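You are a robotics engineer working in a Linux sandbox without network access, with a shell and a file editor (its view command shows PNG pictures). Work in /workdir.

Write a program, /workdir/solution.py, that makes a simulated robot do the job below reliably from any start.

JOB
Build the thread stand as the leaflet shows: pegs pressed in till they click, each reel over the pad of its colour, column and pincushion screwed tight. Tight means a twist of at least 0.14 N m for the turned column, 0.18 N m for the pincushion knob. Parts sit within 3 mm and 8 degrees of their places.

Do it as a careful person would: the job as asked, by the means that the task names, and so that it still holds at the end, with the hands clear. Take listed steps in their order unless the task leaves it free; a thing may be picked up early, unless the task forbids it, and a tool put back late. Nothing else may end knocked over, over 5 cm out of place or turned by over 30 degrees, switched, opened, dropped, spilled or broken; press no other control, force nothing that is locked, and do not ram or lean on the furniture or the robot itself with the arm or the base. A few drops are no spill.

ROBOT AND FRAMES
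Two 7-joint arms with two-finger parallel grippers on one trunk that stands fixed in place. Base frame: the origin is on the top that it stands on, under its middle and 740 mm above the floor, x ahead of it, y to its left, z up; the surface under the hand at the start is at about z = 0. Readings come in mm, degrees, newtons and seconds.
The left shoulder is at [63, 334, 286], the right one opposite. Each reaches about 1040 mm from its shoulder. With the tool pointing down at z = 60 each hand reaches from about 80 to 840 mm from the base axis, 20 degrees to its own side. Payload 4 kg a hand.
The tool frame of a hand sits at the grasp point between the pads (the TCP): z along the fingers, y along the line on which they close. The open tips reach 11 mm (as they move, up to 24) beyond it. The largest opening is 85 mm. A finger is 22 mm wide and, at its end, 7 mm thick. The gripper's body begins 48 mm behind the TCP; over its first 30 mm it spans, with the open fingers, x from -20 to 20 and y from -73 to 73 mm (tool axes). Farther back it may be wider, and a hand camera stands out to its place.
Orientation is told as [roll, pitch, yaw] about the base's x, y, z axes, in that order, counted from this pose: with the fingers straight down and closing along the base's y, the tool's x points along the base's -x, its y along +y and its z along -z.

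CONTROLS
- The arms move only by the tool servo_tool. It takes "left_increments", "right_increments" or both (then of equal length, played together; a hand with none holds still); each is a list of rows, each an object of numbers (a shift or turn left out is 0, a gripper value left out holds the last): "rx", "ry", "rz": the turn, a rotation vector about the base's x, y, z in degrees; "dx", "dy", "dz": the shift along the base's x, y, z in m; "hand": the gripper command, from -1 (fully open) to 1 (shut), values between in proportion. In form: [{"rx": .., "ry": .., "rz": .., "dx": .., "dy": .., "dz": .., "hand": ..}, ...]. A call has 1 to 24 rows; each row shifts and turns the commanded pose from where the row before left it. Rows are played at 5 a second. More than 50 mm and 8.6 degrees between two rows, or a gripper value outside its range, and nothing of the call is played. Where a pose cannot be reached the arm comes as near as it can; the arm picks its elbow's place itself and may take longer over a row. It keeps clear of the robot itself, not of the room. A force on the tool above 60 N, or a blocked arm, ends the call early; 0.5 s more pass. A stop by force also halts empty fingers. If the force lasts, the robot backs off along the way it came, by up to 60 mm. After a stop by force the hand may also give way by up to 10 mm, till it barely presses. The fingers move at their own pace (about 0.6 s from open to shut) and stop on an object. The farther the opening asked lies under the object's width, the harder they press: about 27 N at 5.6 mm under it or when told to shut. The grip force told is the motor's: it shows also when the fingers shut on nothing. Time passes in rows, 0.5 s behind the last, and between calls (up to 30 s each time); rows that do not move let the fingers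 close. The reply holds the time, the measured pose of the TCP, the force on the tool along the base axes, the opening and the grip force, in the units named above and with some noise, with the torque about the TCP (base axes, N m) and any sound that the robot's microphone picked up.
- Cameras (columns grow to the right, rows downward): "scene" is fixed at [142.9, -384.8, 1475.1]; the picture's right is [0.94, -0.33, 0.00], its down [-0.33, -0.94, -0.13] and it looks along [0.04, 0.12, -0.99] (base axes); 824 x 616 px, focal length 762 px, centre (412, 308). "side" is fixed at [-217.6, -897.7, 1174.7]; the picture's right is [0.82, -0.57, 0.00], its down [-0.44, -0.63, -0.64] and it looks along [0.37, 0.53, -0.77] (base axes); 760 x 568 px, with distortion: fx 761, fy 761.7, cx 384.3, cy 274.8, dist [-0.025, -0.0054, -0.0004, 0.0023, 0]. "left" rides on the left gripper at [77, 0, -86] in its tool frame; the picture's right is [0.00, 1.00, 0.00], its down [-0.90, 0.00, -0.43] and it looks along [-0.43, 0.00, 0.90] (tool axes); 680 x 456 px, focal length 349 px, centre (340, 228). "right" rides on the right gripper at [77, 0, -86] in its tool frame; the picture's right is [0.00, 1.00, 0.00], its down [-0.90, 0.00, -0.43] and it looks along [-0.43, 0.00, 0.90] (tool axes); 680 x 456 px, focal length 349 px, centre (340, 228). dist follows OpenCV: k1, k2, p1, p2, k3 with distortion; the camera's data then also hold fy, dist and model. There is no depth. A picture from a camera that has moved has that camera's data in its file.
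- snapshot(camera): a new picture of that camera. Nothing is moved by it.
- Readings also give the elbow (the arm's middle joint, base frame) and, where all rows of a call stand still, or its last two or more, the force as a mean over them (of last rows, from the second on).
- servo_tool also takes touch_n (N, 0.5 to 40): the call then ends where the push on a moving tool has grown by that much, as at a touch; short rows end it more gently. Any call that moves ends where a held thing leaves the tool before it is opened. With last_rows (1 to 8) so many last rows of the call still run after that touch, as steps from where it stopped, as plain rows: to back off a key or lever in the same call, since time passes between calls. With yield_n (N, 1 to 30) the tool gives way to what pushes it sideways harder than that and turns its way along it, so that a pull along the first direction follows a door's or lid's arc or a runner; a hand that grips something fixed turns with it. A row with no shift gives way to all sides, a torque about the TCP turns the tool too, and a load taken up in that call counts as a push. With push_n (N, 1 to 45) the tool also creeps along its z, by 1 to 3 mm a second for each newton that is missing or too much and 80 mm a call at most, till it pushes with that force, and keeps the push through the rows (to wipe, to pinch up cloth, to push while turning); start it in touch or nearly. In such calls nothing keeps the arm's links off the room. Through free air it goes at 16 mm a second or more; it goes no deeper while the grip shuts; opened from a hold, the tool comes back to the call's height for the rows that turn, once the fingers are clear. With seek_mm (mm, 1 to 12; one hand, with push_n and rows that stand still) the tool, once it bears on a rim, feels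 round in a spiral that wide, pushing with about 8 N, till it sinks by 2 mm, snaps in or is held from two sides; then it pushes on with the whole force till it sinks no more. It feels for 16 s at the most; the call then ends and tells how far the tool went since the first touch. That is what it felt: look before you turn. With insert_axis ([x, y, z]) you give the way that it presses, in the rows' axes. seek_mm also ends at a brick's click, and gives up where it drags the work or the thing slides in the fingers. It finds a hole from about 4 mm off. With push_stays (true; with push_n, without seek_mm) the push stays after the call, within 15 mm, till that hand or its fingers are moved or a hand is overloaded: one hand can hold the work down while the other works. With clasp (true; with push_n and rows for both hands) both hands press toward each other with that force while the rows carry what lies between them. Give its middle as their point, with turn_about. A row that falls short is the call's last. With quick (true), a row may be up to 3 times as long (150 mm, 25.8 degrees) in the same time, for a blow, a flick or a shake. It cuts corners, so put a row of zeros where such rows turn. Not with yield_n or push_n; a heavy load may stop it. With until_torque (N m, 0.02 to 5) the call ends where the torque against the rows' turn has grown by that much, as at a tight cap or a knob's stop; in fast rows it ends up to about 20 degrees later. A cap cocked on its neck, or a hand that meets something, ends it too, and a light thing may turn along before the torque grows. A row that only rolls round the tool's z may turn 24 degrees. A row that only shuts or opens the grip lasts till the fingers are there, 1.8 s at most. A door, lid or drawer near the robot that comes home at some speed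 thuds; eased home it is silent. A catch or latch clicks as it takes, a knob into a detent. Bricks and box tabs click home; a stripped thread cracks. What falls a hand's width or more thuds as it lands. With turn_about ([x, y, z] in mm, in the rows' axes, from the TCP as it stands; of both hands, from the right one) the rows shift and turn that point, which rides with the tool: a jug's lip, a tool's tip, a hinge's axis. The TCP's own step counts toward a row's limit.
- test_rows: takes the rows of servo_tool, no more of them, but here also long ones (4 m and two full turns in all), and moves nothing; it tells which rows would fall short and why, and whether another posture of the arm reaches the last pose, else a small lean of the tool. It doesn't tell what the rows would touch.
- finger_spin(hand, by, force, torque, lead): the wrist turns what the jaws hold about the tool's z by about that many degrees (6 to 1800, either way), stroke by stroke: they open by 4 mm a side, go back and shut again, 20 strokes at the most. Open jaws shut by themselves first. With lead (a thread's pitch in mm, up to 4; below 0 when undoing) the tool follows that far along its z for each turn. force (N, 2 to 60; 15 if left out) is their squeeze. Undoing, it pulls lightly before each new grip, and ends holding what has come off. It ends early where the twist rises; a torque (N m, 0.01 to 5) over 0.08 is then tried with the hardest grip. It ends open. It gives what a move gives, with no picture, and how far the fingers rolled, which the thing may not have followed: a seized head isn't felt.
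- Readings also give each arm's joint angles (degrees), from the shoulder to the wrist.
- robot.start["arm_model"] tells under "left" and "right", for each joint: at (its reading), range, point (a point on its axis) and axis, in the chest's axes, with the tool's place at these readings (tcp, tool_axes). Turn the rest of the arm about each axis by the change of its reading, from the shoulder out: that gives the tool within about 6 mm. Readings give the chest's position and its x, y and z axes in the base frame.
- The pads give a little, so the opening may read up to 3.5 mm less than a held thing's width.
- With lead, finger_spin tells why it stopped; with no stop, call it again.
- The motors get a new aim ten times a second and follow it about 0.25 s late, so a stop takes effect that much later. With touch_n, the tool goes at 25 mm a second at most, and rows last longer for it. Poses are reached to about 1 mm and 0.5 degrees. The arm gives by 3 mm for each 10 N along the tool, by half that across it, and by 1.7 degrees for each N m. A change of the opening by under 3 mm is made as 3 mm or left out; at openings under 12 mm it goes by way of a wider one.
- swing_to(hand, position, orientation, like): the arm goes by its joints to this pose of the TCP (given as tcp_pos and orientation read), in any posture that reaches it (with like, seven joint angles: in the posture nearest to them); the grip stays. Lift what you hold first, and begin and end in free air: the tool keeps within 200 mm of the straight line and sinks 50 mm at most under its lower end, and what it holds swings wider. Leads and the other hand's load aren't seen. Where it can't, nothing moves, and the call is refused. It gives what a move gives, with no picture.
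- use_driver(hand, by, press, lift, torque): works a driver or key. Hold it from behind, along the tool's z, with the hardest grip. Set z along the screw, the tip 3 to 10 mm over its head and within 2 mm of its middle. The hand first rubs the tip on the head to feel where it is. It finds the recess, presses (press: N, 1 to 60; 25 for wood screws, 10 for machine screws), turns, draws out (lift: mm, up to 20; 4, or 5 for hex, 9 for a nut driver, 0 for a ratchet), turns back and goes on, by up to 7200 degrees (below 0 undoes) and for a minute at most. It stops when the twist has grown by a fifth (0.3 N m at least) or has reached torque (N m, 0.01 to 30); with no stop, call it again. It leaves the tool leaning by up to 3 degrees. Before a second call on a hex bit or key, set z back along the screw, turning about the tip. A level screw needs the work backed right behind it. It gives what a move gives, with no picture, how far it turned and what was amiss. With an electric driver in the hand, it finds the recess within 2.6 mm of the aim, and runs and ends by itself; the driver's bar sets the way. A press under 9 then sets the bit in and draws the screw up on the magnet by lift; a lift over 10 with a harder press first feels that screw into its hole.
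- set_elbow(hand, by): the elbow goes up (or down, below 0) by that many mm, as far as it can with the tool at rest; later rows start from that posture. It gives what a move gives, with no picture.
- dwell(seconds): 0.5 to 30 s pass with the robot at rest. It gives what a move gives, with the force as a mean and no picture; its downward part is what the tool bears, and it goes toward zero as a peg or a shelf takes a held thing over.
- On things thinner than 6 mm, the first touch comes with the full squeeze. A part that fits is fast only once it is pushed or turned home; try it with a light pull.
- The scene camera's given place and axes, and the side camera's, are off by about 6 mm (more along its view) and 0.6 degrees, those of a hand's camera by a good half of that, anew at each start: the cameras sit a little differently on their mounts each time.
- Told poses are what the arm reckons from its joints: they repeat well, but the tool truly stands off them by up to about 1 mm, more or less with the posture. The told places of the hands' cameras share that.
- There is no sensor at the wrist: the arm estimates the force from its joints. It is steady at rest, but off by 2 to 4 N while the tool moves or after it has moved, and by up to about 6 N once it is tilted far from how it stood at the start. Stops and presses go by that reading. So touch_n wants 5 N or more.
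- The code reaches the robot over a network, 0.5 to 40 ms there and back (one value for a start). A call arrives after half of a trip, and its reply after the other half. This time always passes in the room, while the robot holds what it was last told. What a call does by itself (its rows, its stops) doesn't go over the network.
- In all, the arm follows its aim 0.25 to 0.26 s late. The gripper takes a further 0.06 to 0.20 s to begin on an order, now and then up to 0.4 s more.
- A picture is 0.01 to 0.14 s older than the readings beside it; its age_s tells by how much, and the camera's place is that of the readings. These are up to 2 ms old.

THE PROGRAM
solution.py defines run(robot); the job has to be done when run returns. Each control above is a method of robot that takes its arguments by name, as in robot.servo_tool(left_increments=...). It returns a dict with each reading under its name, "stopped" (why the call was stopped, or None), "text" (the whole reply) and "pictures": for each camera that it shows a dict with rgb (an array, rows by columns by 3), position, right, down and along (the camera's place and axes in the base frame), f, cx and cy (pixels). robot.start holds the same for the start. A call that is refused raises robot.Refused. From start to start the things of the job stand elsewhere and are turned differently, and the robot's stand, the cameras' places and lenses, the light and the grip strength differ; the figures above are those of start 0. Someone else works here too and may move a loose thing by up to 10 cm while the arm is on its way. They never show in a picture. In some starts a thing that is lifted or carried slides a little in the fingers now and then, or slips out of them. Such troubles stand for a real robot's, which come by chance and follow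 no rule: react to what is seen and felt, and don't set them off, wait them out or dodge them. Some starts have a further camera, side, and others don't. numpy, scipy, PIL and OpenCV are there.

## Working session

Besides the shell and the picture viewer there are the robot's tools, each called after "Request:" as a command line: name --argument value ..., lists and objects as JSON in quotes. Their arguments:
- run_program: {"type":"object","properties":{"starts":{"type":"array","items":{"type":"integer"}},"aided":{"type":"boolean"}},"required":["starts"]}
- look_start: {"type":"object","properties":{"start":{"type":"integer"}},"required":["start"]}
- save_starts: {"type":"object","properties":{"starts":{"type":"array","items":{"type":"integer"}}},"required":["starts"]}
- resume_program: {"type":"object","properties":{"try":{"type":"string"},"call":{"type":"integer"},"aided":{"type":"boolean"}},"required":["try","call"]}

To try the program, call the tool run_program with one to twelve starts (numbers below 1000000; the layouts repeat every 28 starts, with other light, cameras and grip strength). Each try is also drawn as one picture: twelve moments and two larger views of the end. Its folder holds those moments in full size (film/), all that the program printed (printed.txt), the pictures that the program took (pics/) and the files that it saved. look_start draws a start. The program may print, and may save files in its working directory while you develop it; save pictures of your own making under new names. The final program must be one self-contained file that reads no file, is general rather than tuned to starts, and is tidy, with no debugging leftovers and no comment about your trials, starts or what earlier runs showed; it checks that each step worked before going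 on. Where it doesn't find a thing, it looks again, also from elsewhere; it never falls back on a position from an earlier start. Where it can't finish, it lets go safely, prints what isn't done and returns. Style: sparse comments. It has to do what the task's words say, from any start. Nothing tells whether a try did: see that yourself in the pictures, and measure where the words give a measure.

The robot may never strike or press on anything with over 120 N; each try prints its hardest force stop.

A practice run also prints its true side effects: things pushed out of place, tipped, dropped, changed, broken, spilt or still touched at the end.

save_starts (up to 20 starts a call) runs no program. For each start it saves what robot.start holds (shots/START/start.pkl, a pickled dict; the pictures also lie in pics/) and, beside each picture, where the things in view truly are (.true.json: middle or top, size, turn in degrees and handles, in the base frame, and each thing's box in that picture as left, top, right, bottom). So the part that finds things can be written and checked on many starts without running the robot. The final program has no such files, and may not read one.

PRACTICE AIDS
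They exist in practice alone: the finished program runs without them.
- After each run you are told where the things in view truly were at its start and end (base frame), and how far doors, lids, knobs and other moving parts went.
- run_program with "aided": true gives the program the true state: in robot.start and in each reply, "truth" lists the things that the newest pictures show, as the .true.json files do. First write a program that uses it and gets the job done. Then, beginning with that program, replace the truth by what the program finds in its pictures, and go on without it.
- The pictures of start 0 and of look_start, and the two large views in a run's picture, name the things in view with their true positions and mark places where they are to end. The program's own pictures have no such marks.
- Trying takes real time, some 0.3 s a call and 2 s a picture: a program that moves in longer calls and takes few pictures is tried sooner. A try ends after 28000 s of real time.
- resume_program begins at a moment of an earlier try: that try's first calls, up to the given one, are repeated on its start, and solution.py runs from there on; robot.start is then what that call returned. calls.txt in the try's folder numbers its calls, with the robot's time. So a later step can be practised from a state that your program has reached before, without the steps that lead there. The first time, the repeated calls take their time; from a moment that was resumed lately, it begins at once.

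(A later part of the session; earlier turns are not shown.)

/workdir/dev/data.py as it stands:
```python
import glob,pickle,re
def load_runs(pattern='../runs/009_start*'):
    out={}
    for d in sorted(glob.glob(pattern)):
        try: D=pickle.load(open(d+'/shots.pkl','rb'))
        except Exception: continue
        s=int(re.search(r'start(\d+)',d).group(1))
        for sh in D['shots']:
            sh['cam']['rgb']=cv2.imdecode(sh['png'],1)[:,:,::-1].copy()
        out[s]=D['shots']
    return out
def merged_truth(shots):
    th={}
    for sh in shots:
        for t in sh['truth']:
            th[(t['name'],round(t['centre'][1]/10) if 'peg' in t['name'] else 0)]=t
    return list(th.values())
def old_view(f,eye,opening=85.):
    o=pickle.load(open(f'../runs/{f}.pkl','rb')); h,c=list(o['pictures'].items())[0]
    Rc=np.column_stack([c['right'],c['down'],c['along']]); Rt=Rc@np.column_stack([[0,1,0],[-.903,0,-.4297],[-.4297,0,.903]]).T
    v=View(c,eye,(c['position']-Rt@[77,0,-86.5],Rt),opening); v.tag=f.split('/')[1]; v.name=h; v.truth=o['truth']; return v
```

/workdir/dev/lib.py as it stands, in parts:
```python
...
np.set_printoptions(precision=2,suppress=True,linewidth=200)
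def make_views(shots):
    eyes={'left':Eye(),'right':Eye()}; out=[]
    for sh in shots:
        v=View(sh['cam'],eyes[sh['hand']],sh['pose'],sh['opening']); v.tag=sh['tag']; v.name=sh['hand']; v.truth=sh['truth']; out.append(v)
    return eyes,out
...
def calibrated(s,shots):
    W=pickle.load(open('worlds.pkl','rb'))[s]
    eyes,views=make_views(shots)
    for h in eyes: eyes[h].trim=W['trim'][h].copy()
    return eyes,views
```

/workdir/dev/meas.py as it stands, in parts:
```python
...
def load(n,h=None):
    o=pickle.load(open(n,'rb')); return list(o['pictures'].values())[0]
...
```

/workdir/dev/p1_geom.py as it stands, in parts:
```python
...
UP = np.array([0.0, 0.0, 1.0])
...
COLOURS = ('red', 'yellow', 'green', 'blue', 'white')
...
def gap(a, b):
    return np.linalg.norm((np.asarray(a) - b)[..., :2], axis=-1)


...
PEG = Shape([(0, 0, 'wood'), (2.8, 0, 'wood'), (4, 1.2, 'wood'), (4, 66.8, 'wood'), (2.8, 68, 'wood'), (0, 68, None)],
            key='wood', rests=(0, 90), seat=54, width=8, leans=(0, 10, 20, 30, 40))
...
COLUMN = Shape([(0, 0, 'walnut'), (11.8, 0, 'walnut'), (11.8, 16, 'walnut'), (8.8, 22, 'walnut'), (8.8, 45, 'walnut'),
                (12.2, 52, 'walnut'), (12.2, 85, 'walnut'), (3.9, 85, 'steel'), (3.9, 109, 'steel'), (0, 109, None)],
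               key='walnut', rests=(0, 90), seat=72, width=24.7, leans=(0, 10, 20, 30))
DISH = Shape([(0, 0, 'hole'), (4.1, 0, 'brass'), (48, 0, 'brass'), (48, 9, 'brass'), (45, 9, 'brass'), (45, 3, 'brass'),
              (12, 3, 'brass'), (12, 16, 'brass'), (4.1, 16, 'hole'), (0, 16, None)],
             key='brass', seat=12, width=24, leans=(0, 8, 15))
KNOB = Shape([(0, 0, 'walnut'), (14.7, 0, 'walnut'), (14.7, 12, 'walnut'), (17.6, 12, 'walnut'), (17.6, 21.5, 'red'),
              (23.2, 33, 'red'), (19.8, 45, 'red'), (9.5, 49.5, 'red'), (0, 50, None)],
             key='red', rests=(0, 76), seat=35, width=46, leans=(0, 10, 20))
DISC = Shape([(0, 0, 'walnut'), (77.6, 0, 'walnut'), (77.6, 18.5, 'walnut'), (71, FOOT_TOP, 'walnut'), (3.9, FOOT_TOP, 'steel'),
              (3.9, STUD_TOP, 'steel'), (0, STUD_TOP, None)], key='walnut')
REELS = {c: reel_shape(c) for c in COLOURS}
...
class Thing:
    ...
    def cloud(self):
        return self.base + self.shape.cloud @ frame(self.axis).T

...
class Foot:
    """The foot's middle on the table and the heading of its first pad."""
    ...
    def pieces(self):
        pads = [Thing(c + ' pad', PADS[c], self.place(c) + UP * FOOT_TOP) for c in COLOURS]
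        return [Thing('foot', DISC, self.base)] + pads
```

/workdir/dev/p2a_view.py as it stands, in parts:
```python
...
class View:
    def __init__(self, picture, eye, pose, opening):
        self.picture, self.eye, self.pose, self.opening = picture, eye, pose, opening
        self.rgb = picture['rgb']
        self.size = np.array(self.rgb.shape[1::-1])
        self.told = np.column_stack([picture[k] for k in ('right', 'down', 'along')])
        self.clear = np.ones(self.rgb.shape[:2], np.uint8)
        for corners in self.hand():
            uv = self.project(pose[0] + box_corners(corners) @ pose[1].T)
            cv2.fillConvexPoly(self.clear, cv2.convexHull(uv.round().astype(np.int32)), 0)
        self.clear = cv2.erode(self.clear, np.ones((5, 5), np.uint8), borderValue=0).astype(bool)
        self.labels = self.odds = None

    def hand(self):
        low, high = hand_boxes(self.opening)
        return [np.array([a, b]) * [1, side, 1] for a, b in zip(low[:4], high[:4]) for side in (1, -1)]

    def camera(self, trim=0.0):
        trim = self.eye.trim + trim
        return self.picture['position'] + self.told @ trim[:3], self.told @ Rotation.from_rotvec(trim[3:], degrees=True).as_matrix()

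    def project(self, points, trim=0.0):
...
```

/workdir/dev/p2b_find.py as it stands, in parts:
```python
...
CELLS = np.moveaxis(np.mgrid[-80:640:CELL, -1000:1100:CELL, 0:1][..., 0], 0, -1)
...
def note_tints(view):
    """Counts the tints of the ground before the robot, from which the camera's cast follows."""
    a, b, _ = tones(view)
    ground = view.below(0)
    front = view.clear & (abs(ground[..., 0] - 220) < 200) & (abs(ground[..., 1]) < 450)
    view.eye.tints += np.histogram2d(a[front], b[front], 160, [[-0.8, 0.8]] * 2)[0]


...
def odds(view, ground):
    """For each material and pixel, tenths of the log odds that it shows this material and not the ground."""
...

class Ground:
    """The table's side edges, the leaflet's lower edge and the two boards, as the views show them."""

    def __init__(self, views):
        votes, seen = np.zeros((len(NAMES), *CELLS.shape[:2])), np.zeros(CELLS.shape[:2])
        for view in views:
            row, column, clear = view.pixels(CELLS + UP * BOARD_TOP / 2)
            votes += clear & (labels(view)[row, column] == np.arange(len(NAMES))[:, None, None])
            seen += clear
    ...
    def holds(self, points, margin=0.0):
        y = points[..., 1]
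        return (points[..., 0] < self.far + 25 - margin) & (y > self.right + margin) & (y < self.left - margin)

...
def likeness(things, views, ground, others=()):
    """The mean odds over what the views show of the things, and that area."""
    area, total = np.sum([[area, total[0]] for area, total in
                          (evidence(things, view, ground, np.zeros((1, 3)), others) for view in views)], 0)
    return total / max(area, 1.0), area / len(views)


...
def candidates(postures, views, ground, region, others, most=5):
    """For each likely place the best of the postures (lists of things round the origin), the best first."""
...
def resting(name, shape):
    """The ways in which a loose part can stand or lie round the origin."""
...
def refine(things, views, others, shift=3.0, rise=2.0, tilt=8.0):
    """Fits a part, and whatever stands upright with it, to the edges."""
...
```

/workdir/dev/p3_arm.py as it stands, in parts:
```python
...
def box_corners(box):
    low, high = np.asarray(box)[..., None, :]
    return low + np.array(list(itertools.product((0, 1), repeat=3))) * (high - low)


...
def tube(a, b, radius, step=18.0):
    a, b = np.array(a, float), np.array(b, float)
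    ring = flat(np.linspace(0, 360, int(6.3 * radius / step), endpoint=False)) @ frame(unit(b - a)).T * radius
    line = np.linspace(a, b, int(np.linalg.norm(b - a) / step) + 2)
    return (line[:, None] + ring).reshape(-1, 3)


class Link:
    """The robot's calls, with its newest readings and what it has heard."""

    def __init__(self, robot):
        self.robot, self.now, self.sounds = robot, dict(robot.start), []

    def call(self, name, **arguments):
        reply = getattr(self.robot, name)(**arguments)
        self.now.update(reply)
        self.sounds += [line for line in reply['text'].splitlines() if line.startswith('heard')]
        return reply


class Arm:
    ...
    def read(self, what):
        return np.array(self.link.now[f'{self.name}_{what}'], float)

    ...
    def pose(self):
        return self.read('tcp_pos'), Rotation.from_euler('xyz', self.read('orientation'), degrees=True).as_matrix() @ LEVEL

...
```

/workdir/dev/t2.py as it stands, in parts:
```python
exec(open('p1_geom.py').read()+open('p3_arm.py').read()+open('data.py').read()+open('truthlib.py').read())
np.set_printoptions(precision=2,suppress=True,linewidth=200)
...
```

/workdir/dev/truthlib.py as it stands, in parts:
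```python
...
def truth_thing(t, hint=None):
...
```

View /workdir/my/m1.png

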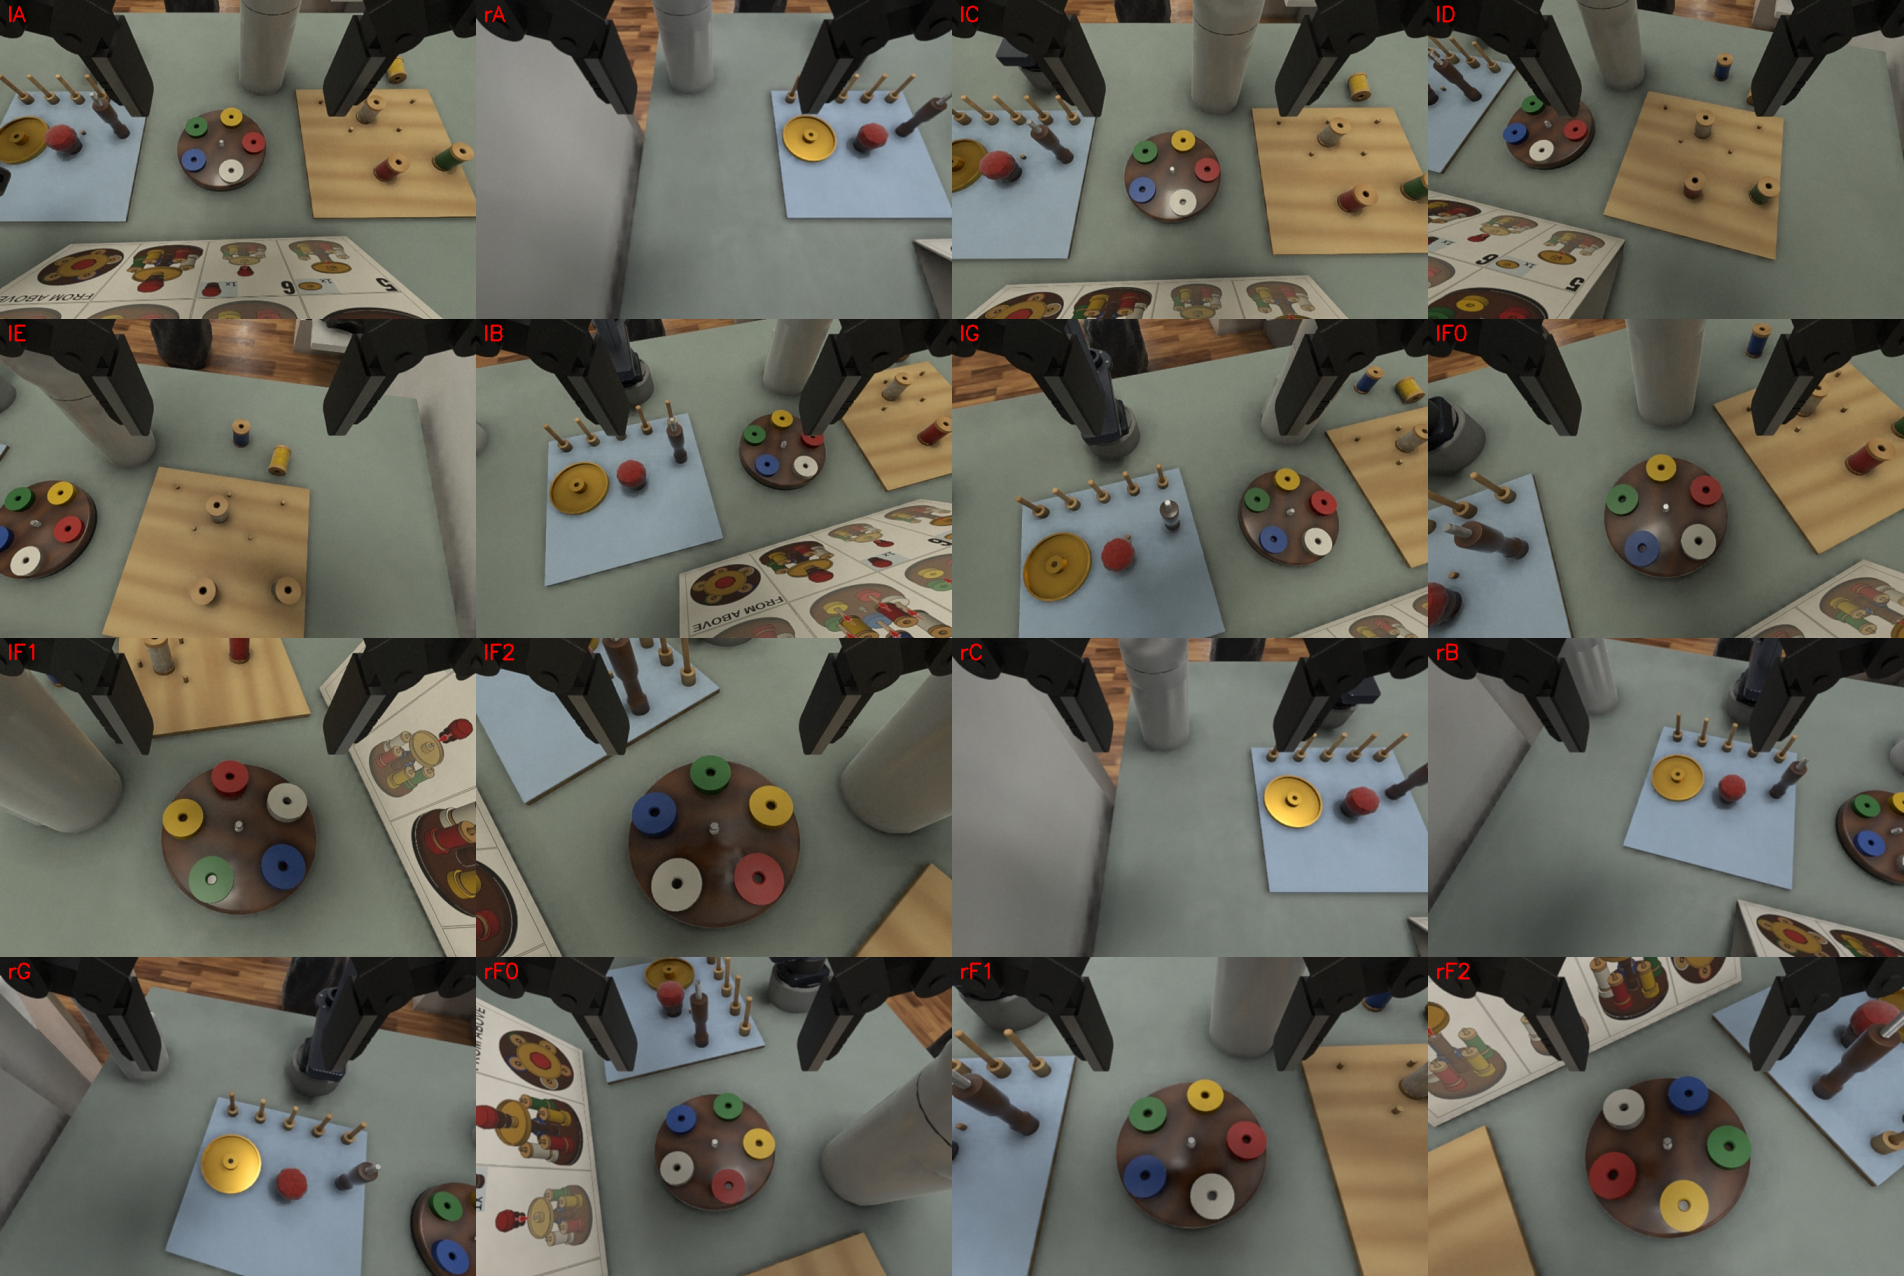

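```bash
cd /workdir/dev; python - <<'E'
import re
s=open('p2a_view.py').read()
s=s.replace("""    def __init__(self, picture, eye, pose, opening):
""","""    def __init__(self, picture, eye, pose, opening, bodies):
""")
s=s.replace("""        for corners in self.hand():
            uv = self.project(pose[0] + box_corners(corners) @ pose[1].T)
            cv2.fillConvexPoly(self.clear, cv2.convexHull(uv.round().astype(np.int32)), 0)
""","""        for body in [pose[0] + box_corners(corners) @ pose[1].T for corners in self.hand()] + bodies:
            body = body[(body - picture['position']) @ picture['along'] > 10]
            if len(body) > 2:
                cv2.fillConvexPoly(self.clear, cv2.convexHull(self.project(body).round().astype(np.int32)), 0)
""")
open('p2a_view.py','w').write(s)
s=open('p3_arm.py').read()
s=s.replace('''class Link:''','''def trunk(arms):
    """The robot's fixed parts, as convex clouds."""
    plate = np.mgrid[-110:76:15.4, -30:31:15, 85:131:15].reshape(3, -1).T
    posts = [tube(arm.shoulder * [1, 1, 0], arm.shoulder + UP * 50, 52) for arm in arms]
    return posts + [tube([0, 0, 0], [0, 0, 85], 48), plate, tube([0, 0, 130], [-150, 0, 800], 24)]


class Link:''')
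open('p3_arm.py','w').write(s)
s=open('lib.py').read()
s=s.replace("v=View(sh['cam'],eyes[sh['hand']],sh['pose'],sh['opening'])","v=View(sh['cam'],eyes[sh['hand']],sh['pose'],sh['opening'],BODIES)")
s=s.replace("def make_views(shots):","""class _A:
    def __init__(s,y): s.shoulder=np.array([60.,y,286.])
BODIES=trunk([_A(330),_A(-330)])
def make_views(shots):""")
open('lib.py','w').write(s)
s=open('data.py').read()
s=s.replace(",Rt),opening)",",Rt),opening,BODIES)")
open('data.py','w').write(s)
E
cat > t10.py <<'E'
exec(open('lib.py').read())
def describe(t,T):
    best=None
    for x in T:
        y=truth_thing(x) if 'foot' not in x['name'] else Thing('foot',DISC,[*x['centre'][:2],0])
        if y is None: continue
        d=gap(y.middle,t.middle)
        if best is None or d<best[0]: best=(d,y,x)
    d,y,x=best
    return '%s(%.0f,t%.0f/%d)'%(y.name.replace(' reel','') if d<40 else '-',d,t.tilt,x['tilt'])
for s in sys.argv[1:]:
    shots=load_runs('../runs/009_start'+s)[int(s)]
    eyes,views=make_views(shots); T=merged_truth(shots)
    views=[v for v in views if v.tag[0]!='F']; t0=time.time()
    for v in views: note_tints(v)
    G=Ground(views); region=G.holds(CELLS)&(CELLS[...,0]>-40)
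    others=[]
    print('==',s)
    for name,shape in [('foot',DISC),('dish',DISH),('knob',KNOB),('column',COLUMN),('peg',PEG)]+[(c+' reel',REELS[c]) for c in COLOURS]:
        t1=time.time()
        postures=[Foot([0,0,0],a).pieces() for a in np.arange(0,360,12.)] if shape is DISC else list(resting(name,shape))
        cs=candidates(postures,views,G,region,others,most=9 if shape is PEG else 4)
        out=[]
        for k,(score,things,chosen,near) in enumerate(cs):
            if shape is not DISC: things,sup=refine(things,chosen,near)
            else: sup=0
            like,area=likeness(things,chosen,G,near)
            out.append('%s %.0f L%.2f S%.2f'%(describe(things[0],T),score,like,sup))
            if k<(5 if shape is PEG else 1): others+=things
        print(name,'|'.join(out),'%.1fs'%(time.time()-t1))
E
python t10.py 66 57
```

```text
== 66
foot foot(1,t0/0) 37075 L2.23 S0.00|column(29,t0/0) -21517 L-1.33 S0.00 2.4s
dish dish(5,t1/0) 18289 L2.71 S0.62|-(43,t7/0) -469 L-1.85 S0.20|yellow(38,t6/90) -2194 L-0.66 S0.20 0.2s
knob knob(1,t1/0) 3841 L2.44 S0.68|-(47,t78/0) 3513 L2.14 S0.21|-(55,t76/0) 3259 L2.17 S0.31|red(15,t1/0) -1771 L-1.08 S0.23 0.9s
column foot(25,t84/0) 2656 L2.81 S0.54|foot(17,t90/0) 2312 L2.99 S0.00|foot(26,t90/0) 2243 L2.92 S0.00|-(46,t95/0) 2134 L2.14 S0.20 1.6s
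peg peg(3,t0/0) 977 L1.59 S0.74|peg(3,t0/0) 843 L1.37 S0.88|peg(1,t0/0) 826 L1.35 S0.86|peg(1,t1/0) 796 L1.36 S0.82|peg(4,t1/0) 609 L1.00 S0.80|blue(27,t3/0) 577 L0.80 S0.14|blue(30,t3/0) 564 L0.78 S0.19|yellow(15,t8/90) 444 L1.00 S0.40|blue(12,t4/0) 309 L0.37 S0.24 0.8s
red reel knob(9,t88/0) 921 L-1.76 S0.28|knob(6,t87/0) 917 L-1.57 S0.34|-(53,t89/0) 767 L0.89 S0.41|-(56,t89/0) 715 L0.88 S0.24 0.8s
yellow reel dish(23,t100/0) 1937 L1.38 S0.32|dish(23,t105/0) 1837 L1.38 S0.30|dish(22,t94/0) 1620 L1.15 S0.20|dish(26,t90/0) 1508 L1.01 S0.17 0.9s
green reel green(1,t1/0) 1466 L1.24 S0.87|-(57,t95/0) 513 L0.53 S0.48|-(55,t96/0) 503 L0.92 S0.42 0.5s
blue reel blue(3,t1/0) 3015 L2.16 S0.91|-(53,t92/0) 798 L0.68 S0.36|knob(4,t89/0) -936 L-1.65 S0.35|column(9,t2/0) -1667 L-1.27 S0.35 0.7s
white reel -(287,t98/0) 1438 L1.15 S0.18|-(292,t89/0) 831 L0.60 S0.10|-(57,t86/0) 628 L-0.08 S0.21|-(60,t85/0) 375 L0.29 S0.49 0.6s
== 57
foot foot(2,t0/0) 42905 L2.46 S0.00|white(27,t0/0) -22012 L-1.68 S0.00|knob(35,t0/0) -25840 L-1.62 S0.00 3.2s
dish dish(5,t6/9) 19300 L2.77 S0.65|foot(24,t0/0) 68 L0.00 S0.00|foot(32,t3/0) -876 L-1.96 S0.29|yellow(26,t10/0) -10553 L-1.57 S0.14 0.2s
knob knob(6,t1/0) 3851 L2.36 S0.64|foot(37,t67/0) 3693 L2.22 S0.16|-(57,t74/0) 2912 L2.03 S0.31|red(9,t76/15) 215 L0.06 S0.28 0.8s
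column foot(24,t88/0) 2605 L2.87 S0.55|foot(13,t90/0) 2398 L2.94 S0.00|foot(20,t90/0) 2319 L2.98 S0.00|-(64,t92/0) 2318 L1.52 S0.24 1.6s
peg peg(6,t1/0) 657 L1.20 S0.77|peg(6,t1/0) 631 L1.22 S0.76|peg(6,t1/0) 622 L1.22 S0.78|peg(1,t2/0) 442 L0.85 S0.64|peg(5,t2/0) 439 L0.96 S0.63|red(11,t2/15) 396 L0.72 S0.24|white(6,t7/0) 278 L0.47 S0.28|-(302,t2/0) 90 L0.18 S0.37|blue(20,t98/0) 80 L0.20 S0.11 0.9s
red reel red(2,t13/15) 2115 L2.45 S0.81|-(43,t91/0) 1007 L0.84 S0.19|-(44,t89/0) 783 L0.91 S0.17|knob(5,t90/0) 626 L-1.43 S0.31 0.6s
yellow reel dish(23,t100/9) 2388 L1.77 S0.34|dish(23,t100/9) 2372 L1.80 S0.36|dish(26,t91/9) 2285 L1.61 S0.32|dish(30,t90/9) 2061 L1.48 S0.32 0.7s
green reel green(1,t1/0) 1032 L0.84 S0.75|-(55,t86/0) 739 L0.75 S0.29|-(54,t87/0) 701 L0.82 S0.33|-(50,t87/0) 459 L-0.69 S0.22 0.7s
blue reel blue(1,t1/0) 1917 L1.42 S0.84|-(54,t92/0) 686 L0.07 S0.31|-(53,t92/0) 673 L0.23 S0.36|-(53,t86/0) 566 L-0.12 S0.38 0.7s
white reel white(1,t1/0) 3337 L2.52 S0.85|-(243,t88/9) 1453 L0.90 S0.13|-(243,t91/9) 1419 L0.99 S0.10|-(287,t89/0) 645 L0.61 S0.25 0.5s
```

```bash
cd /workdir/dev; python - <<'E'
s=open('p2b_find.py').read()
s=s.replace('''class Ground:''','''def explain(things, views, ground):
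    """Takes the colours of known things out of the odds, so that nothing else is found in them."""
    for view, thing in itertools.product(views, things):
        if (thing.middle - view.camera()[0]) @ view.told[:, 2] < 40:
            continue
        mask = np.zeros(view.clear.shape, np.uint8)
        outline = cv2.convexHull(view.project(thing.cloud()).round().astype(np.int32))
        cv2.polylines(cv2.fillConvexPoly(mask, outline, 1), [outline], True, 1, 7)
        row, column = np.nonzero(mask)
        shown = odds(view, ground)[:, row, column]
        own = np.maximum(shown[np.unique(thing.shape.patches[3])].max(0), 0)
        view.odds[:, row, column] = np.maximum(shown - own, np.minimum(shown, -3))


class Ground:''')
open('p2b_find.py','w').write(s)
s=open('t10.py').read()
s=s.replace("eyes,views=make_views(shots)","eyes,views=calibrated(int(s),shots)")
s=s.replace("('column',COLUMN),('peg',PEG)]+[(c+' reel',REELS[c]) for c in COLOURS]:","('column',COLUMN)]+[(c+' reel',REELS[c]) for c in COLOURS]+[('peg',PEG)]:")
s=s.replace("            if k<(5 if shape is PEG else 1): others+=things","            if k<(5 if shape is PEG else 1): new+=things")
s=s.replace("        out=[]\n","        out=[];new=[]\n")
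s=s.replace("        print(name,'|'.join(out),","        others+=new; explain(new,views,G)\n        print(name[:6],'|'.join(out[:7 if shape is PEG else 2]),")
s=s.replace("region=G.holds(CELLS)","region=G.holds(CELLS,25)")
s=s.replace("most=9 if shape is PEG else 4","most=9 if shape is PEG else 6")
open('t10.py','w').write(s)
E
python t10.py 66 57 56 58
```

```text
== 66
foot foot(2,t0/0) 35575 L2.16 S0.00|column(24,t0/0) -22702 L-1.40 S0.00 2.4s
dish dish(1,t2/0) 19025 L2.75 S0.70|yellow(27,t4/90) -2150 L-0.59 S0.19 0.1s
knob knob(1,t0/0) 4006 L2.56 S0.87|-(47,t77/0) 13 L-0.01 S0.16 0.6s
column column(0,t0/0) 2074 L1.63 S0.80|peg(22,t94/0) -504 L-0.28 S0.29 1.9s
red re red(1,t1/0) 904 L0.83 S0.82|-(55,t91/0) -134 L-0.22 S0.35 0.3s
yellow yellow(0,t91/90) 1741 L2.05 S0.96|green(5,t3/0) -192 L-0.01 S0.38 0.5s
green  green(1,t1/0) 1383 L1.24 S0.86 0.1s
blue r blue(0,t1/0) 2975 L2.10 S0.88|-(55,t89/0) -439 L-0.53 S0.42 0.3s
white  white(0,t1/0) 299 L0.26 S0.89|peg(21,t90/0) -713 L-0.59 S0.28 0.8s
peg peg(1,t1/0) 959 L1.62 S0.88|peg(1,t1/0) 913 L1.41 S0.87|peg(1,t1/0) 856 L1.38 S0.89|peg(1,t0/0) 847 L1.48 S0.85|peg(1,t1/0) 647 L1.01 S0.86|peg(26,t92/0) 245 L0.48 S0.41|peg(25,t92/0) 228 L0.20 S0.38 1.1s
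== 57
foot foot(3,t0/0) 42985 L2.44 S0.00|white(30,t0/0) -21992 L-1.63 S0.00 3.1s
dish dish(1,t7/9) 19344 L2.75 S0.65|yellow(29,t10/0) -10571 L-1.57 S0.13 0.1s
knob knob(3,t1/0) 4117 L2.51 S0.63|red(7,t72/15) 154 L0.07 S0.28 0.3s
column column(2,t0/0) 1480 L1.40 S0.79|-(274,t4/0) 65 L-0.02 S0.24 1.9s
red re red(3,t15/15) 2399 L2.44 S0.88 0.1s
yellow yellow(2,t1/0) 1033 L0.85 S0.80|green(2,t1/0) 115 L0.12 S0.74 0.3s
green  green(2,t1/0) 1000 L0.79 S0.73 0.2s
blue r blue(2,t0/0) 1872 L1.43 S0.81|-(62,t96/0) -657 L-0.84 S0.33 0.4s
white  white(2,t0/0) 3291 L2.48 S0.88|peg(15,t88/0) -774 L-0.59 S0.24 0.8s
peg peg(2,t0/0) 765 L1.45 S0.81|peg(2,t0/0) 763 L1.37 S0.66|peg(3,t1/0) 743 L1.40 S0.78|peg(3,t1/0) 740 L1.36 S0.80|peg(2,t0/0) 716 L1.34 S0.84|-(62,t90/0) 4 L0.00 S0.00|peg(25,t90/0) -62 L-0.09 S0.34 1.0s
== 56
foot foot(2,t0/0) 34849 L2.22 S0.00|column(19,t0/0) -24218 L-1.45 S0.00 3.1s
dish dish(1,t7/7) 15726 L2.76 S0.91|yellow(33,t6/0) -8492 L-1.26 S0.14 0.1s
knob knob(1,t1/0) 4184 L2.63 S0.89|-(298,t78/0) 2302 L1.48 S0.15 1.0s
column column(1,t0/0) 2234 L1.92 S0.86|-(282,t3/0) 1634 L1.00 S0.09 1.5s
red re red(1,t3/0) 770 L0.71 S0.53|-(220,t4/0) 710 L0.86 S0.20 0.8s
yellow yellow(3,t2/0) 3349 L2.41 S0.74|green(1,t4/0) 2140 L1.80 S0.68 0.5s
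green  green(1,t3/0) 2678 L2.41 S0.70 0.2s
blue r blue(1,t1/0) 803 L0.71 S0.73|-(57,t91/0) -567 L-0.65 S0.21 0.3s
white  white(3,t2/0) 3021 L2.23 S0.73|-(280,t3/0) 272 L0.18 S0.15 0.8s
peg peg(1,t0/0) 950 L1.69 S0.95|peg(2,t0/0) 881 L1.68 S0.91|peg(1,t0/0) 874 L1.61 S0.93|peg(1,t0/0) 872 L1.62 S0.93|peg(1,t0/0) 827 L1.49 S0.91|-(268,t0/0) 18 L-0.01 S0.14|-(276,t1/0) -15 L-0.12 S0.14 0.9s
== 58
foot foot(3,t0/0) 33309 L2.05 S0.00|-(141,t0/90) -12316 L-1.50 S0.00 2.6s
dish dish(2,t0/0) 15587 L2.24 S0.65|yellow(27,t3/0) -7305 L-1.09 S0.24 0.1s
knob knob(2,t0/0) 3921 L2.77 S0.83|-(57,t75/0) 25 L-0.01 S0.23 1.0s
column column(1,t1/0) 2019 L1.75 S0.81|-(313,t2/0) 1221 L0.71 S0.08 1.5s
red re red(1,t0/0) 614 L0.62 S0.82|-(293,t5/0) 345 L0.21 S0.12 0.4s
yellow yellow(1,t1/0) 3739 L2.70 S0.87|-(42,t82/0) -403 L-0.62 S0.17 0.7s
green  green(1,t1/0) 662 L0.62 S0.80|-(62,t95/0) -941 L-0.97 S0.26 0.3s
blue r blue(2,t91/90) 3032 L2.02 S0.84|-(52,t92/0) -304 L-0.44 S0.35 0.3s
white  white(2,t91/90) 2901 L2.18 S0.91|white(8,t92/90) 885 L0.85 S0.36 0.8s
peg peg(1,t1/0) 1085 L1.98 S0.84|peg(1,t1/0) 1041 L1.86 S0.72|peg(0,t1/0) 1028 L1.94 S0.85|peg(1,t1/0) 1013 L1.86 S0.73|peg(0,t0/0) 947 L1.78 S0.92|-(282,t5/0) 192 L0.33 S0.29|-(306,t4/0) 123 L0.39 S0.16 1.0s
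```

```bash
cd /workdir; ls runs; ls runs/006_start9 runs/007_start9; tail -n 25 runs/006_start9/printed.txt | cut -c1-260; echo; tail -n 14 runs/007_start9/printed.txt | cut -c1-330
```

```text
003_start9
004_start9
005_start9
006_start9
007_start9
008_start10
008_start14
008_start2
009_start56
009_start57
009_start58
009_start59
009_start60
009_start61
009_start62
009_start63
009_start64
009_start65
009_start66
009_start67
runs/006_start9:
a_dish.pkl
a_dish.png
a_knob.pkl
a_knob.png
b_dish.pkl
b_dish.png
b_knob.pkl
b_knob.png
c_dish.pkl
c_dish.png
c_knob.pkl
c_knob.png
calls.txt
film
film.png
pics
printed.txt
solution.py

runs/007_start9:
calls.txt
film
film.png
pics
printed.txt
solution.py
[200.3] r touch -> [297.0, -68.9, 135.3] [-0.2, 0.1, -133.0] F[-0.1, 4.5, -1.9] T[-0.39, 0.12, 0.06] w23.1 g28.8 q[17.1, 25.8, -40.3, 117.6, 23.4, 44.5, -24.6] stopped in row 18 (right hand): the force on the tool changed by as much as was asked; the commanded
     {'name': 'thread stand foot', 'centre': [296.0, -70.0, 18.0], 'size': [156.0, 156.0, 35.0], 'yaw': -84.0, 'tilt': 0, 'foot_top_z': [0.0, 35.0]}
     {'name': 'pin dish', 'centre': [297.0, -71.0, 115.0], 'size': [96.0, 96.0, 16.0], 'yaw': -26.0, 'tilt': 0, 'foot_top_z': [107.0, 123.0]}
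     {'name': 'turned column', 'centre': [296.0, -70.0, 77.0], 'size': [25.0, 25.0, 109.0], 'yaw': -72.0, 'tilt': 0, 'foot_top_z': [22.0, 131.0]}
[201.2] r grip 45 -> [296.8, -70.1, 135.2] [0.0, -0.3, -133.0] F[0.2, 1.8, -2.0] T[-0.54, 0.16, 0.08] w44.9 g0.0 q[17.4, 25.9, -40.2, 117.3, 23.5, 45.1, -24.7] None []
[202.2] r go [296.5 -69.5 200. ] -> [296.5, -71.0, 200.3] [0.1, -0.2, -133.0] F[-0.1, 1.3, -1.8] T[-0.29, 0.04, -0.02] w44.9 g0.1 q[12.5, 19.0, -44.6, 111.6, 16.0, 56.0, -17.7] None []
[204.4] r go [ 373 -274  200] -> [373.6, -274.9, 200.0] [0.1, -0.3, -169.8] F[-0.4, 1.9, -2.0] T[-0.51, 0.1, 0.06] w71.0 g0.0 q[-15.4, 11.8, -29.5, 117.0, 7.3, 53.3, -7.9] None []
[206.9] r go [ 373 -274   56] -> [373.7, -275.7, 55.8] [0.0, -0.3, -169.8] F[-1.3, 1.3, -2.7] T[-0.33, -0.08, -0.07] w71.0 g0.0 q[-5.1, 30.3, -19.6, 128.6, 23.9, 24.8, -23.7] None []
[208.6] r grip 0 -> [373.7, -275.6, 55.7] [0.0, -0.3, -169.8] F[-0.6, 1.3, -2.9] T[-0.35, 0.0, -0.03] w46.5 g28.9 q[-5.1, 30.3, -19.5, 128.6, 23.9, 24.8, -23.7] None []
[210.0] r go [ 373 -274  200] -> [373.1, -275.5, 200.2] [0.2, -0.3, -169.9] F[-0.2, 0.5, -2.3] T[-0.29, 0.14, -0.14] w45.9 g28.1 q[-16.3, 11.8, -30.6, 117.1, 7.8, 53.2, -8.3] None []
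[211.5] r go [296.5 -69.5 200. ] -> [296.9, -71.1, 199.5] [0.5, -0.3, -132.7] F[-1.3, -0.5, -2.6] T[-0.17, -0.09, 0.04] w45.9 g28.2 q[12.4, 19.3, -45.2, 111.6, 16.9, 56.1, -18.3] None []
[212.5] r go [296.5 -69.5 185. ] -> [297.0, -71.2, 184.9] [0.4, -0.1, -132.8] F[1.0, 0.9, -1.6] T[-0.31, 0.26, 0.03] w45.9 g28.5 q[13.4, 20.6, -44.2, 113.1, 18.2, 53.4, -19.6] None []
[214.2] r touch -> [296.2, -68.9, 177.8] [0.8, 0.0, -132.6] F[-1.5, 3.3, -3.9] T[-0.33, -0.13, -0.06] w45.9 g27.4 q[14.8, 21.2, -43.5, 113.8, 19.4, 52.2, -21.1] stopped in row 6 (right hand): the force on the tool changed by as much as was asked; the commanded
     {'name': 'thread stand foot', 'centre': [296.0, -70.0, 18.0], 'size': [156.0, 156.0, 35.0], 'yaw': -84.0, 'tilt': 0, 'foot_top_z': [0.0, 35.0]}
     {'name': 'pin dish', 'centre': [297.0, -71.0, 115.0], 'size': [96.0, 96.0, 16.0], 'yaw': -26.0, 'tilt': 0, 'foot_top_z': [107.0, 123.0]}
     {'name': 'pincushion knob', 'centre': [296.0, -70.0, 156.0], 'size': [47.0, 46.0, 50.0], 'yaw': -137.0, 'tilt': 0, 'foot_top_z': [130.0, 181.0]}
[275.1] r finger_spin{'hand': 'right', 'by': 720, 'lead': 1.25, 'torque': 0.3} -> [295.8, -69.1, 176.1] [0.7, -0.2, -132.8] F[-0.2, 1.2, -2.9] T[-0.24, 0.01, 0.03] w67.3 g0.1 q[27.0, 18.1, -26.7, 114.2, 11.3, 50.4, -12.7] None ['fingers rolled: 720.0', 'stroke
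     {'name': 'thread stand foot', 'centre': [296.0, -70.0, 18.0], 'size': [156.0, 156.0, 35.0], 'yaw': -84.0, 'tilt': 0, 'foot_top_z': [0.0, 35.0]}
     {'name': 'pincushion knob', 'centre': [296.0, -70.0, 153.0], 'size': [47.0, 46.0, 50.0], 'yaw': -137.0, 'tilt': 0, 'foot_top_z': [128.0, 178.0]}
[337.3] r finger_spin{'hand': 'right', 'by': 720, 'lead': 1.25, 'torque': 0.3} -> [296.0, -69.3, 174.1] [0.9, -0.4, -133.0] F[-0.3, 1.0, -2.1] T[-0.18, 0.01, -0.01] w67.3 g0.0 q[31.1, 17.8, -21.7, 114.3, 9.6, 50.0, -11.1] None ['fingers rolled: 720.0', 'stroke
     {'name': 'thread stand foot', 'centre': [296.0, -70.0, 18.0], 'size': [156.0, 156.0, 35.0], 'yaw': -84.0, 'tilt': 0, 'foot_top_z': [0.0, 35.0]}
     {'name': 'pincushion knob', 'centre': [296.0, -70.0, 151.0], 'size': [47.0, 46.0, 50.0], 'yaw': -137.0, 'tilt': 0, 'foot_top_z': [126.0, 176.0]}
[409.1] r finger_spin{'hand': 'right', 'by': 720, 'lead': 1.25, 'torque': 0.3} -> [295.7, -69.5, 172.2] [0.8, -0.5, -127.3] F[-1.1, 2.3, -1.6] T[-0.45, -0.04, -0.02] w67.7 g0.1 q[31.1, 17.9, -21.7, 114.5, 9.6, 49.7, -5.4] the twist at the wrist rose to the tor
     {'name': 'thread stand foot', 'centre': [296.0, -70.0, 18.0], 'size': [156.0, 156.0, 35.0], 'yaw': -84.0, 'tilt': 0, 'foot_top_z': [0.0, 35.0]}
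     {'name': 'pincushion knob', 'centre': [296.0, -70.0, 148.0], 'size': [47.0, 46.0, 50.0], 'yaw': -133.0, 'tilt': 0, 'foot_top_z': [123.0, 173.0]}

     {'name': 'pincushion knob', 'centre': [295.0, -70.0, 148.0], 'size': [47.0, 46.0, 50.0], 'yaw': 170.0, 'tilt': 0, 'foot_top_z': [123.0, 173.0]}
[454.8] r turn+push -> [297.4, -67.5, 168.9] [0.6, 0.1, -142.3] F[4.4, -1.3, 11.8] T[-0.33, 0.19, 1.18] w45.9 g28.8 q[12.4, 23.8, -47.4, 114.3, 23.1, 51.6, -34.4] None []
[456.1] r turn+push -> [297.7, -67.9, 167.6] [0.7, 0.3, -150.3] F[3.9, 0.1, 12.1] T[-0.3, 0.08, 1.04] w46.9 g28.4 q[14.1, 23.1, -44.9, 114.4, 21.8, 50.9, -41.1] None []
     {'name': 'thread stand foot', 'centre': [295.0, -71.0, 18.0], 'size': [156.0, 156.0, 35.0], 'yaw': -107.0, 'tilt': 0, 'foot_top_z': [0.0, 35.0]}
     {'name': 'pincushion knob', 'centre': [295.0, -70.0, 148.0], 'size': [47.0, 46.0, 50.0], 'yaw': 170.0, 'tilt': 0, 'foot_top_z': [123.0, 173.0]}
[457.5] r turn+push -> [298.0, -68.1, 166.9] [0.6, 0.1, -158.8] F[4.5, -0.6, 12.3] T[-0.56, 0.0, 0.74] w46.5 g28.4 q[15.7, 22.6, -42.3, 114.4, 20.3, 50.6, -47.9] None []
[458.8] r turn+push -> [297.6, -69.1, 166.0] [0.5, 0.3, -166.5] F[5.1, -2.6, 12.9] T[-0.19, 0.22, 1.03] w45.5 g28.5 q[17.2, 21.9, -40.0, 114.7, 19.1, 49.9, -54.2] None []
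     {'name': 'thread stand foot', 'centre': [295.0, -71.0, 18.0], 'size': [156.0, 156.0, 35.0], 'yaw': -108.0, 'tilt': 0, 'foot_top_z': [0.0, 35.0]}
     {'name': 'pincushion knob', 'centre': [295.0, -70.0, 148.0], 'size': [47.0, 46.0, 50.0], 'yaw': 169.0, 'tilt': 0, 'foot_top_z': [123.0, 173.0]}
[460.2] r grip 70 -> [297.7, -69.2, 165.9] [0.5, 0.3, -166.4] F[0.6, 0.8, -1.4] T[-0.18, 0.27, -0.07] w70.0 g0.0 q[17.2, 21.9, -40.0, 114.7, 19.0, 49.9, -54.0] None []
[461.7] r dwell{'seconds': 1} -> [297.7, -69.1, 166.0] [0.5, 0.3, -166.4] F[0.5, 0.7, -1.4] T[-0.16, 0.27, -0.08] w70.0 g0.0 q[17.2, 21.9, -40.0, 114.7, 19.0, 49.9, -54.0] None []
     {'name': 'thread stand foot', 'centre': [295.0, -71.0, 18.0], 'size': [156.0, 156.0, 35.0], 'yaw': -108.0, 'tilt': 0, 'foot_top_z': [0.0, 35.0]}
     {'name': 'turned column', 'centre': [295.0, -71.0, 77.0], 'size': [25.0, 25.0, 109.0], 'yaw': -96.0, 'tilt': 0, 'foot_top_z': [22.0, 131.0]}
     {'name': 'pincushion knob', 'centre': [295.0, -71.0, 148.0], 'size': [47.0, 46.0, 50.0], 'yaw': 169.0, 'tilt': 0, 'foot_top_z': [123.0, 173.0]}
```

```bash
cd /workdir/dev; python t10.py 59 60 62 63 65 67 | cut -c1-200
```

```text
== 59
foot foot(1,t0/0) 46553 L2.67 S0.00|white(37,t0/0) -17273 L-1.13 S0.00 2.1s
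dish dish(1,t0/0) 18219 L2.59 S0.82|yellow(30,t4/0) -6410 L-1.09 S0.18 0.1s
knob knob(1,t1/0) 3960 L2.60 S0.90|-(210,t71/0) 1787 L1.15 S0.29 0.5s
column column(1,t0/0) 1299 L1.47 S0.83|-(185,t3/0) 1128 L0.80 S0.21 1.6s
red re red(1,t1/0) 1391 L1.15 S0.76|-(198,t3/0) 518 L0.15 S0.24 0.2s
yellow yellow(3,t1/0) 3387 L2.52 S0.90|green(1,t1/0) 40 L0.09 S0.82 0.4s
green  green(1,t1/0) 849 L0.81 S0.83|-(70,t2/0) -2352 L-1.90 S0.07 0.3s
blue r blue(1,t90/90) 3146 L2.14 S0.92 0.1s
white  white(2,t2/0) 3149 L2.34 S0.83|-(190,t4/0) 373 L0.23 S0.23 0.7s
peg peg(1,t0/0) 933 L1.78 S0.92|peg(1,t0/0) 923 L1.70 S0.92|peg(1,t0/0) 888 L1.79 S0.92|peg(1,t0/0) 872 L1.82 S0.91|peg(1,t0/0) 833 L1.75 S0.89|-(326,t3/0) 146 L0.26 S0.10|-(277,t2/0) 131 L0.12 S0.33 
== 60
foot foot(1,t0/0) 41778 L2.46 S0.00|column(34,t0/0) -24174 L-1.43 S0.00 1.9s
dish dish(1,t1/6) 15880 L2.45 S0.64|yellow(32,t3/0) -4786 L-0.90 S0.18 0.1s
knob knob(0,t0/0) 4180 L2.65 S0.92|column(12,t77/0) -652 L-0.30 S0.23 0.6s
column column(0,t0/0) 2398 L1.98 S0.88|-(235,t1/0) 787 L0.51 S0.75 1.0s
red re red(1,t1/0) 1071 L0.88 S0.79 0.1s
yellow yellow(1,t2/0) 2076 L1.68 S0.83|green(1,t1/0) 270 L0.26 S0.75 0.3s
green  green(2,t0/0) 585 L0.53 S0.76|-(62,t93/0) -835 L-0.66 S0.39 0.3s
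blue r blue(1,t1/0) 2974 L2.10 S0.82 0.1s
white  white(2,t0/0) 1883 L1.40 S0.89|peg(7,t5/0) -779 L-0.51 S0.32 0.8s
peg peg(0,t1/0) 1201 L1.91 S0.94|peg(0,t1/0) 1095 L1.86 S0.94|peg(0,t0/0) 1088 L1.91 S0.95|peg(0,t0/0) 1088 L1.83 S0.94|peg(0,t0/0) 1040 L1.80 S0.93|peg(26,t88/0) 407 L1.00 S0.47|peg(36,t88/0) 355 L0.
== 62
foot foot(1,t0/0) 43424 L2.73 S0.00|column(30,t0/0) -23784 L-1.50 S0.00 1.9s
dish dish(1,t0/0) 11405 L1.62 S0.85|yellow(39,t7/0) -6174 L-0.95 S0.21 0.1s
knob knob(1,t0/0) 4134 L2.65 S0.88|red(3,t4/0) -1766 L-1.16 S0.41 0.3s
column column(1,t0/0) 2785 L2.18 S0.93|-(185,t4/90) -513 L-0.44 S0.09 1.6s
red re red(0,t1/0) 801 L0.76 S0.85 0.1s
yellow yellow(1,t0/0) 2534 L1.78 S0.96|green(1,t90/90) -332 L0.23 S0.94 0.5s
green  green(1,t90/90) 3099 L2.33 S0.93 0.1s
blue r blue(1,t1/0) 3156 L2.27 S0.94 0.1s
white  white(1,t0/0) 1371 L0.98 S0.91|peg(8,t4/0) -692 L-0.60 S0.21 0.8s
peg peg(1,t1/0) 1171 L2.01 S0.89|peg(1,t0/0) 1104 L1.80 S0.94|peg(1,t1/0) 1062 L1.84 S0.93|peg(1,t0/0) 1029 L1.73 S0.93|peg(1,t0/0) 934 L1.57 S0.89|peg(24,t93/0) 332 L0.62 S0.46|peg(24,t89/0) 296 L0.5
== 63
foot foot(1,t0/0) 36298 L2.25 S0.00 1.4s
dish dish(1,t1/0) 15588 L2.27 S0.73|yellow(30,t4/0) -7012 L-1.13 S0.14 0.1s
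knob knob(1,t1/0) 4077 L2.59 S0.74|-(45,t71/0) -207 L-0.17 S0.28 0.5s
column column(1,t0/0) 2545 L1.93 S0.76|peg(20,t88/0) -478 L-0.33 S0.31 1.9s
red re red(2,t0/0) 669 L0.74 S0.72|-(53,t86/0) -270 L-0.36 S0.38 0.3s
yellow yellow(2,t1/0) 3463 L2.54 S0.86|green(2,t2/0) 92 L0.09 S0.72 0.2s
green  green(2,t2/0) 910 L0.73 S0.70 0.2s
blue r blue(1,t1/0) 2854 L2.10 S0.83 0.2s
white  white(2,t91/90) 3136 L2.34 S0.91|peg(5,t6/0) -765 L-0.59 S0.24 0.7s
peg peg(1,t1/0) 926 L1.60 S0.81|peg(2,t1/0) 916 L1.65 S0.78|peg(1,t1/0) 877 L1.45 S0.82|peg(2,t0/0) 873 L1.52 S0.91|peg(1,t1/0) 593 L0.99 S0.87|peg(24,t85/0) 272 L0.53 S0.47|peg(23,t97/0) 267 L0.61 S0
== 65
foot foot(1,t0/0) 32734 L2.11 S0.00 1.3s
dish dish(1,t1/0) 14415 L2.02 S0.55|yellow(32,t4/0) -7109 L-1.04 S0.17 0.1s
knob knob(2,t1/0) 4236 L2.67 S0.72|-(207,t72/0) 907 L0.77 S0.25 0.9s
column column(1,t0/0) 1445 L1.31 S0.69|-(311,t3/0) 1264 L0.74 S0.12 1.3s
red re red(2,t0/0) 740 L0.75 S0.75|red(2,t0/0) 727 L0.76 S0.76 0.7s
yellow yellow(1,t0/0) 3564 L2.70 S0.95|green(2,t0/0) 161 L0.22 S0.76 0.4s
green  green(2,t0/0) 541 L0.57 S0.84|-(48,t85/0) -436 L-0.47 S0.22 0.3s
blue r blue(1,t0/0) 2624 L2.09 S0.78|-(54,t87/0) -490 L-0.78 S0.37 0.3s
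white  white(2,t1/0) 1296 L1.31 S0.97|-(282,t88/0) 662 L0.67 S0.20 0.7s
peg peg(0,t1/0) 777 L1.46 S0.61|peg(1,t1/0) 769 L1.37 S0.71|peg(1,t1/0) 766 L1.38 S0.78|peg(1,t1/0) 727 L1.33 S0.79|peg(1,t1/0) 721 L1.31 S0.89|-(305,t3/0) 203 L0.47 S0.11|-(282,t2/0) 81 L0.26 S0.15 0
== 67
foot foot(2,t0/0) 40595 L2.52 S0.00|-(275,t0/15) -5912 L-1.79 S0.00 2.7s
dish dish(1,t1/0) 11270 L1.60 S0.80|yellow(32,t8/0) -7201 L-1.14 S0.14 0.1s
knob knob(1,t0/0) 4248 L2.70 S0.84|red(6,t10/0) -1647 L-0.92 S0.29 0.3s
column column(1,t0/0) 2496 L1.94 S0.82|-(290,t1/15) 1514 L1.26 S0.71 1.3s
red re red(1,t0/0) 1007 L0.81 S0.75 0.1s
yellow yellow(0,t0/0) 2691 L2.01 S0.87|green(1,t1/0) 2101 L1.74 S0.85 0.2s
green  green(1,t1/0) 2856 L2.35 S0.85 0.1s
blue r blue(0,t0/0) 2734 L2.07 S0.81 0.1s
white  white(1,t14/15) 3283 L2.55 S0.88|peg(20,t92/0) -731 L-0.50 S0.31 0.7s
peg peg(1,t1/0) 1069 L1.79 S0.92|peg(1,t1/0) 1022 L1.71 S0.91|peg(1,t0/0) 966 L1.68 S0.90|peg(1,t0/0) 961 L1.67 S0.91|peg(1,t0/0) 825 L1.42 S0.88|peg(25,t93/0) 278 L0.48 S0.48|peg(24,t83/0) 225 L0.47 
```

```bash
cd /workdir; grep -h "finger_spin" runs/00[567]_start9/printed.txt | sed 's/.*q\[/q[/' | cut -c1-330; grep -h "snap" runs/00[4567]_start9/printed.txt | grep -v snapshot | cut -c1-300 | head -5; tail -n 3 runs/009_start61/printed.txt runs/009_start64/printed.txt | cut -c1-250; python - <<'E'
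import pickle
s=pickle.load(open('/workdir/shots/0/start.pkl','rb'))
print(s.keys()); print(s['arm_model']['left']['range'])
E
free -m
```

```text
q[83.3, 29.3, 49.4, 121.9, -33.4, 43.4, -143.0] None ['fingers rolled: 720.0', 'strokes: 5']
q[82.9, 29.4, 48.9, 122.2, -34.1, 42.7, -142.5] None ['fingers rolled: 720.0', 'strokes: 5']
q[84.5, 30.2, 51.1, 122.2, -35.2, 43.3, -148.9] the twist at the wrist rose to the torque asked for ['fingers rolled: 1.0', 'strokes: 2', 'stopped: the twist at the wrist rose to the torque asked for']
q[85.2, 30.7, 52.2, 122.1, -35.9, 43.7, -152.2] the twist at the wrist rose to the torque asked for ['fingers rolled: 2.0', 'strokes: 2', 'stopped: the twist at the wrist rose to the torque asked for']
q[27.0, 18.1, -26.7, 114.2, 11.3, 50.4, -12.7] None ['fingers rolled: 720.0', 'strokes: 6']
q[31.1, 17.8, -21.7, 114.3, 9.6, 50.0, -11.1] None ['fingers rolled: 720.0', 'strokes: 6']
q[31.1, 17.9, -21.7, 114.5, 9.6, 49.7, -5.4] the twist at the wrist rose to the torque asked for ['fingers rolled: 701.0', 'strokes: 7', 'stopped: the twist at the wrist rose to the torque asked for']
[41.4] l push -> [241.9, -75.4, 83.5] [-0.3, -0.4, 90.0] F[0.7, 2.4, 12.5] T[0.17, -0.06, 0.02] w7.9 g29.0 q[56.1, 36.0, -14.7, 104.0, 13.6, 41.9, 11.8] None ["left joints allow a turn about the tool's z of: [210.0, -240.0]", 'heard: snap']
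==> runs/009_start61/printed.txt <==
  File "solution.py", line 342, in travel
    raise Trouble(f'the {self.name} arm fell short')
<run_path>.Trouble: the left arm fell short

==> runs/009_start64/printed.txt <==
  File "solution.py", line 342, in travel
    raise Trouble(f'the {self.name} arm fell short')
<run_path>.Trouble: the left arm fell short
dict_keys(['stopped', 'text', 'time_s', 'left_tcp_pos', 'left_orientation', 'left_ft_force', 'left_torque', 'left_width', 'left_grasp_force', 'left_joint angles', 'left_elbow', 'right_tcp_pos', 'right_orientation', 'right_ft_force', 'right_torque', 'right_width', 'right_grasp_force', 'right_joint angles', 'right_elbow', 'chest position', 'chest axes', 'pictures', 'arm_model'])
[[-175.0, 175.0], [-126.0, 126.0], [-175.0, 175.0], [2.0, 145.0], [-175.0, 175.0], [-117.0, 117.0], [-175.0, 175.0]]
               total        used        free      shared  buff/cache   available
Mem:            3984         372        3388          13         445        3612
Swap:              0           0           0
```

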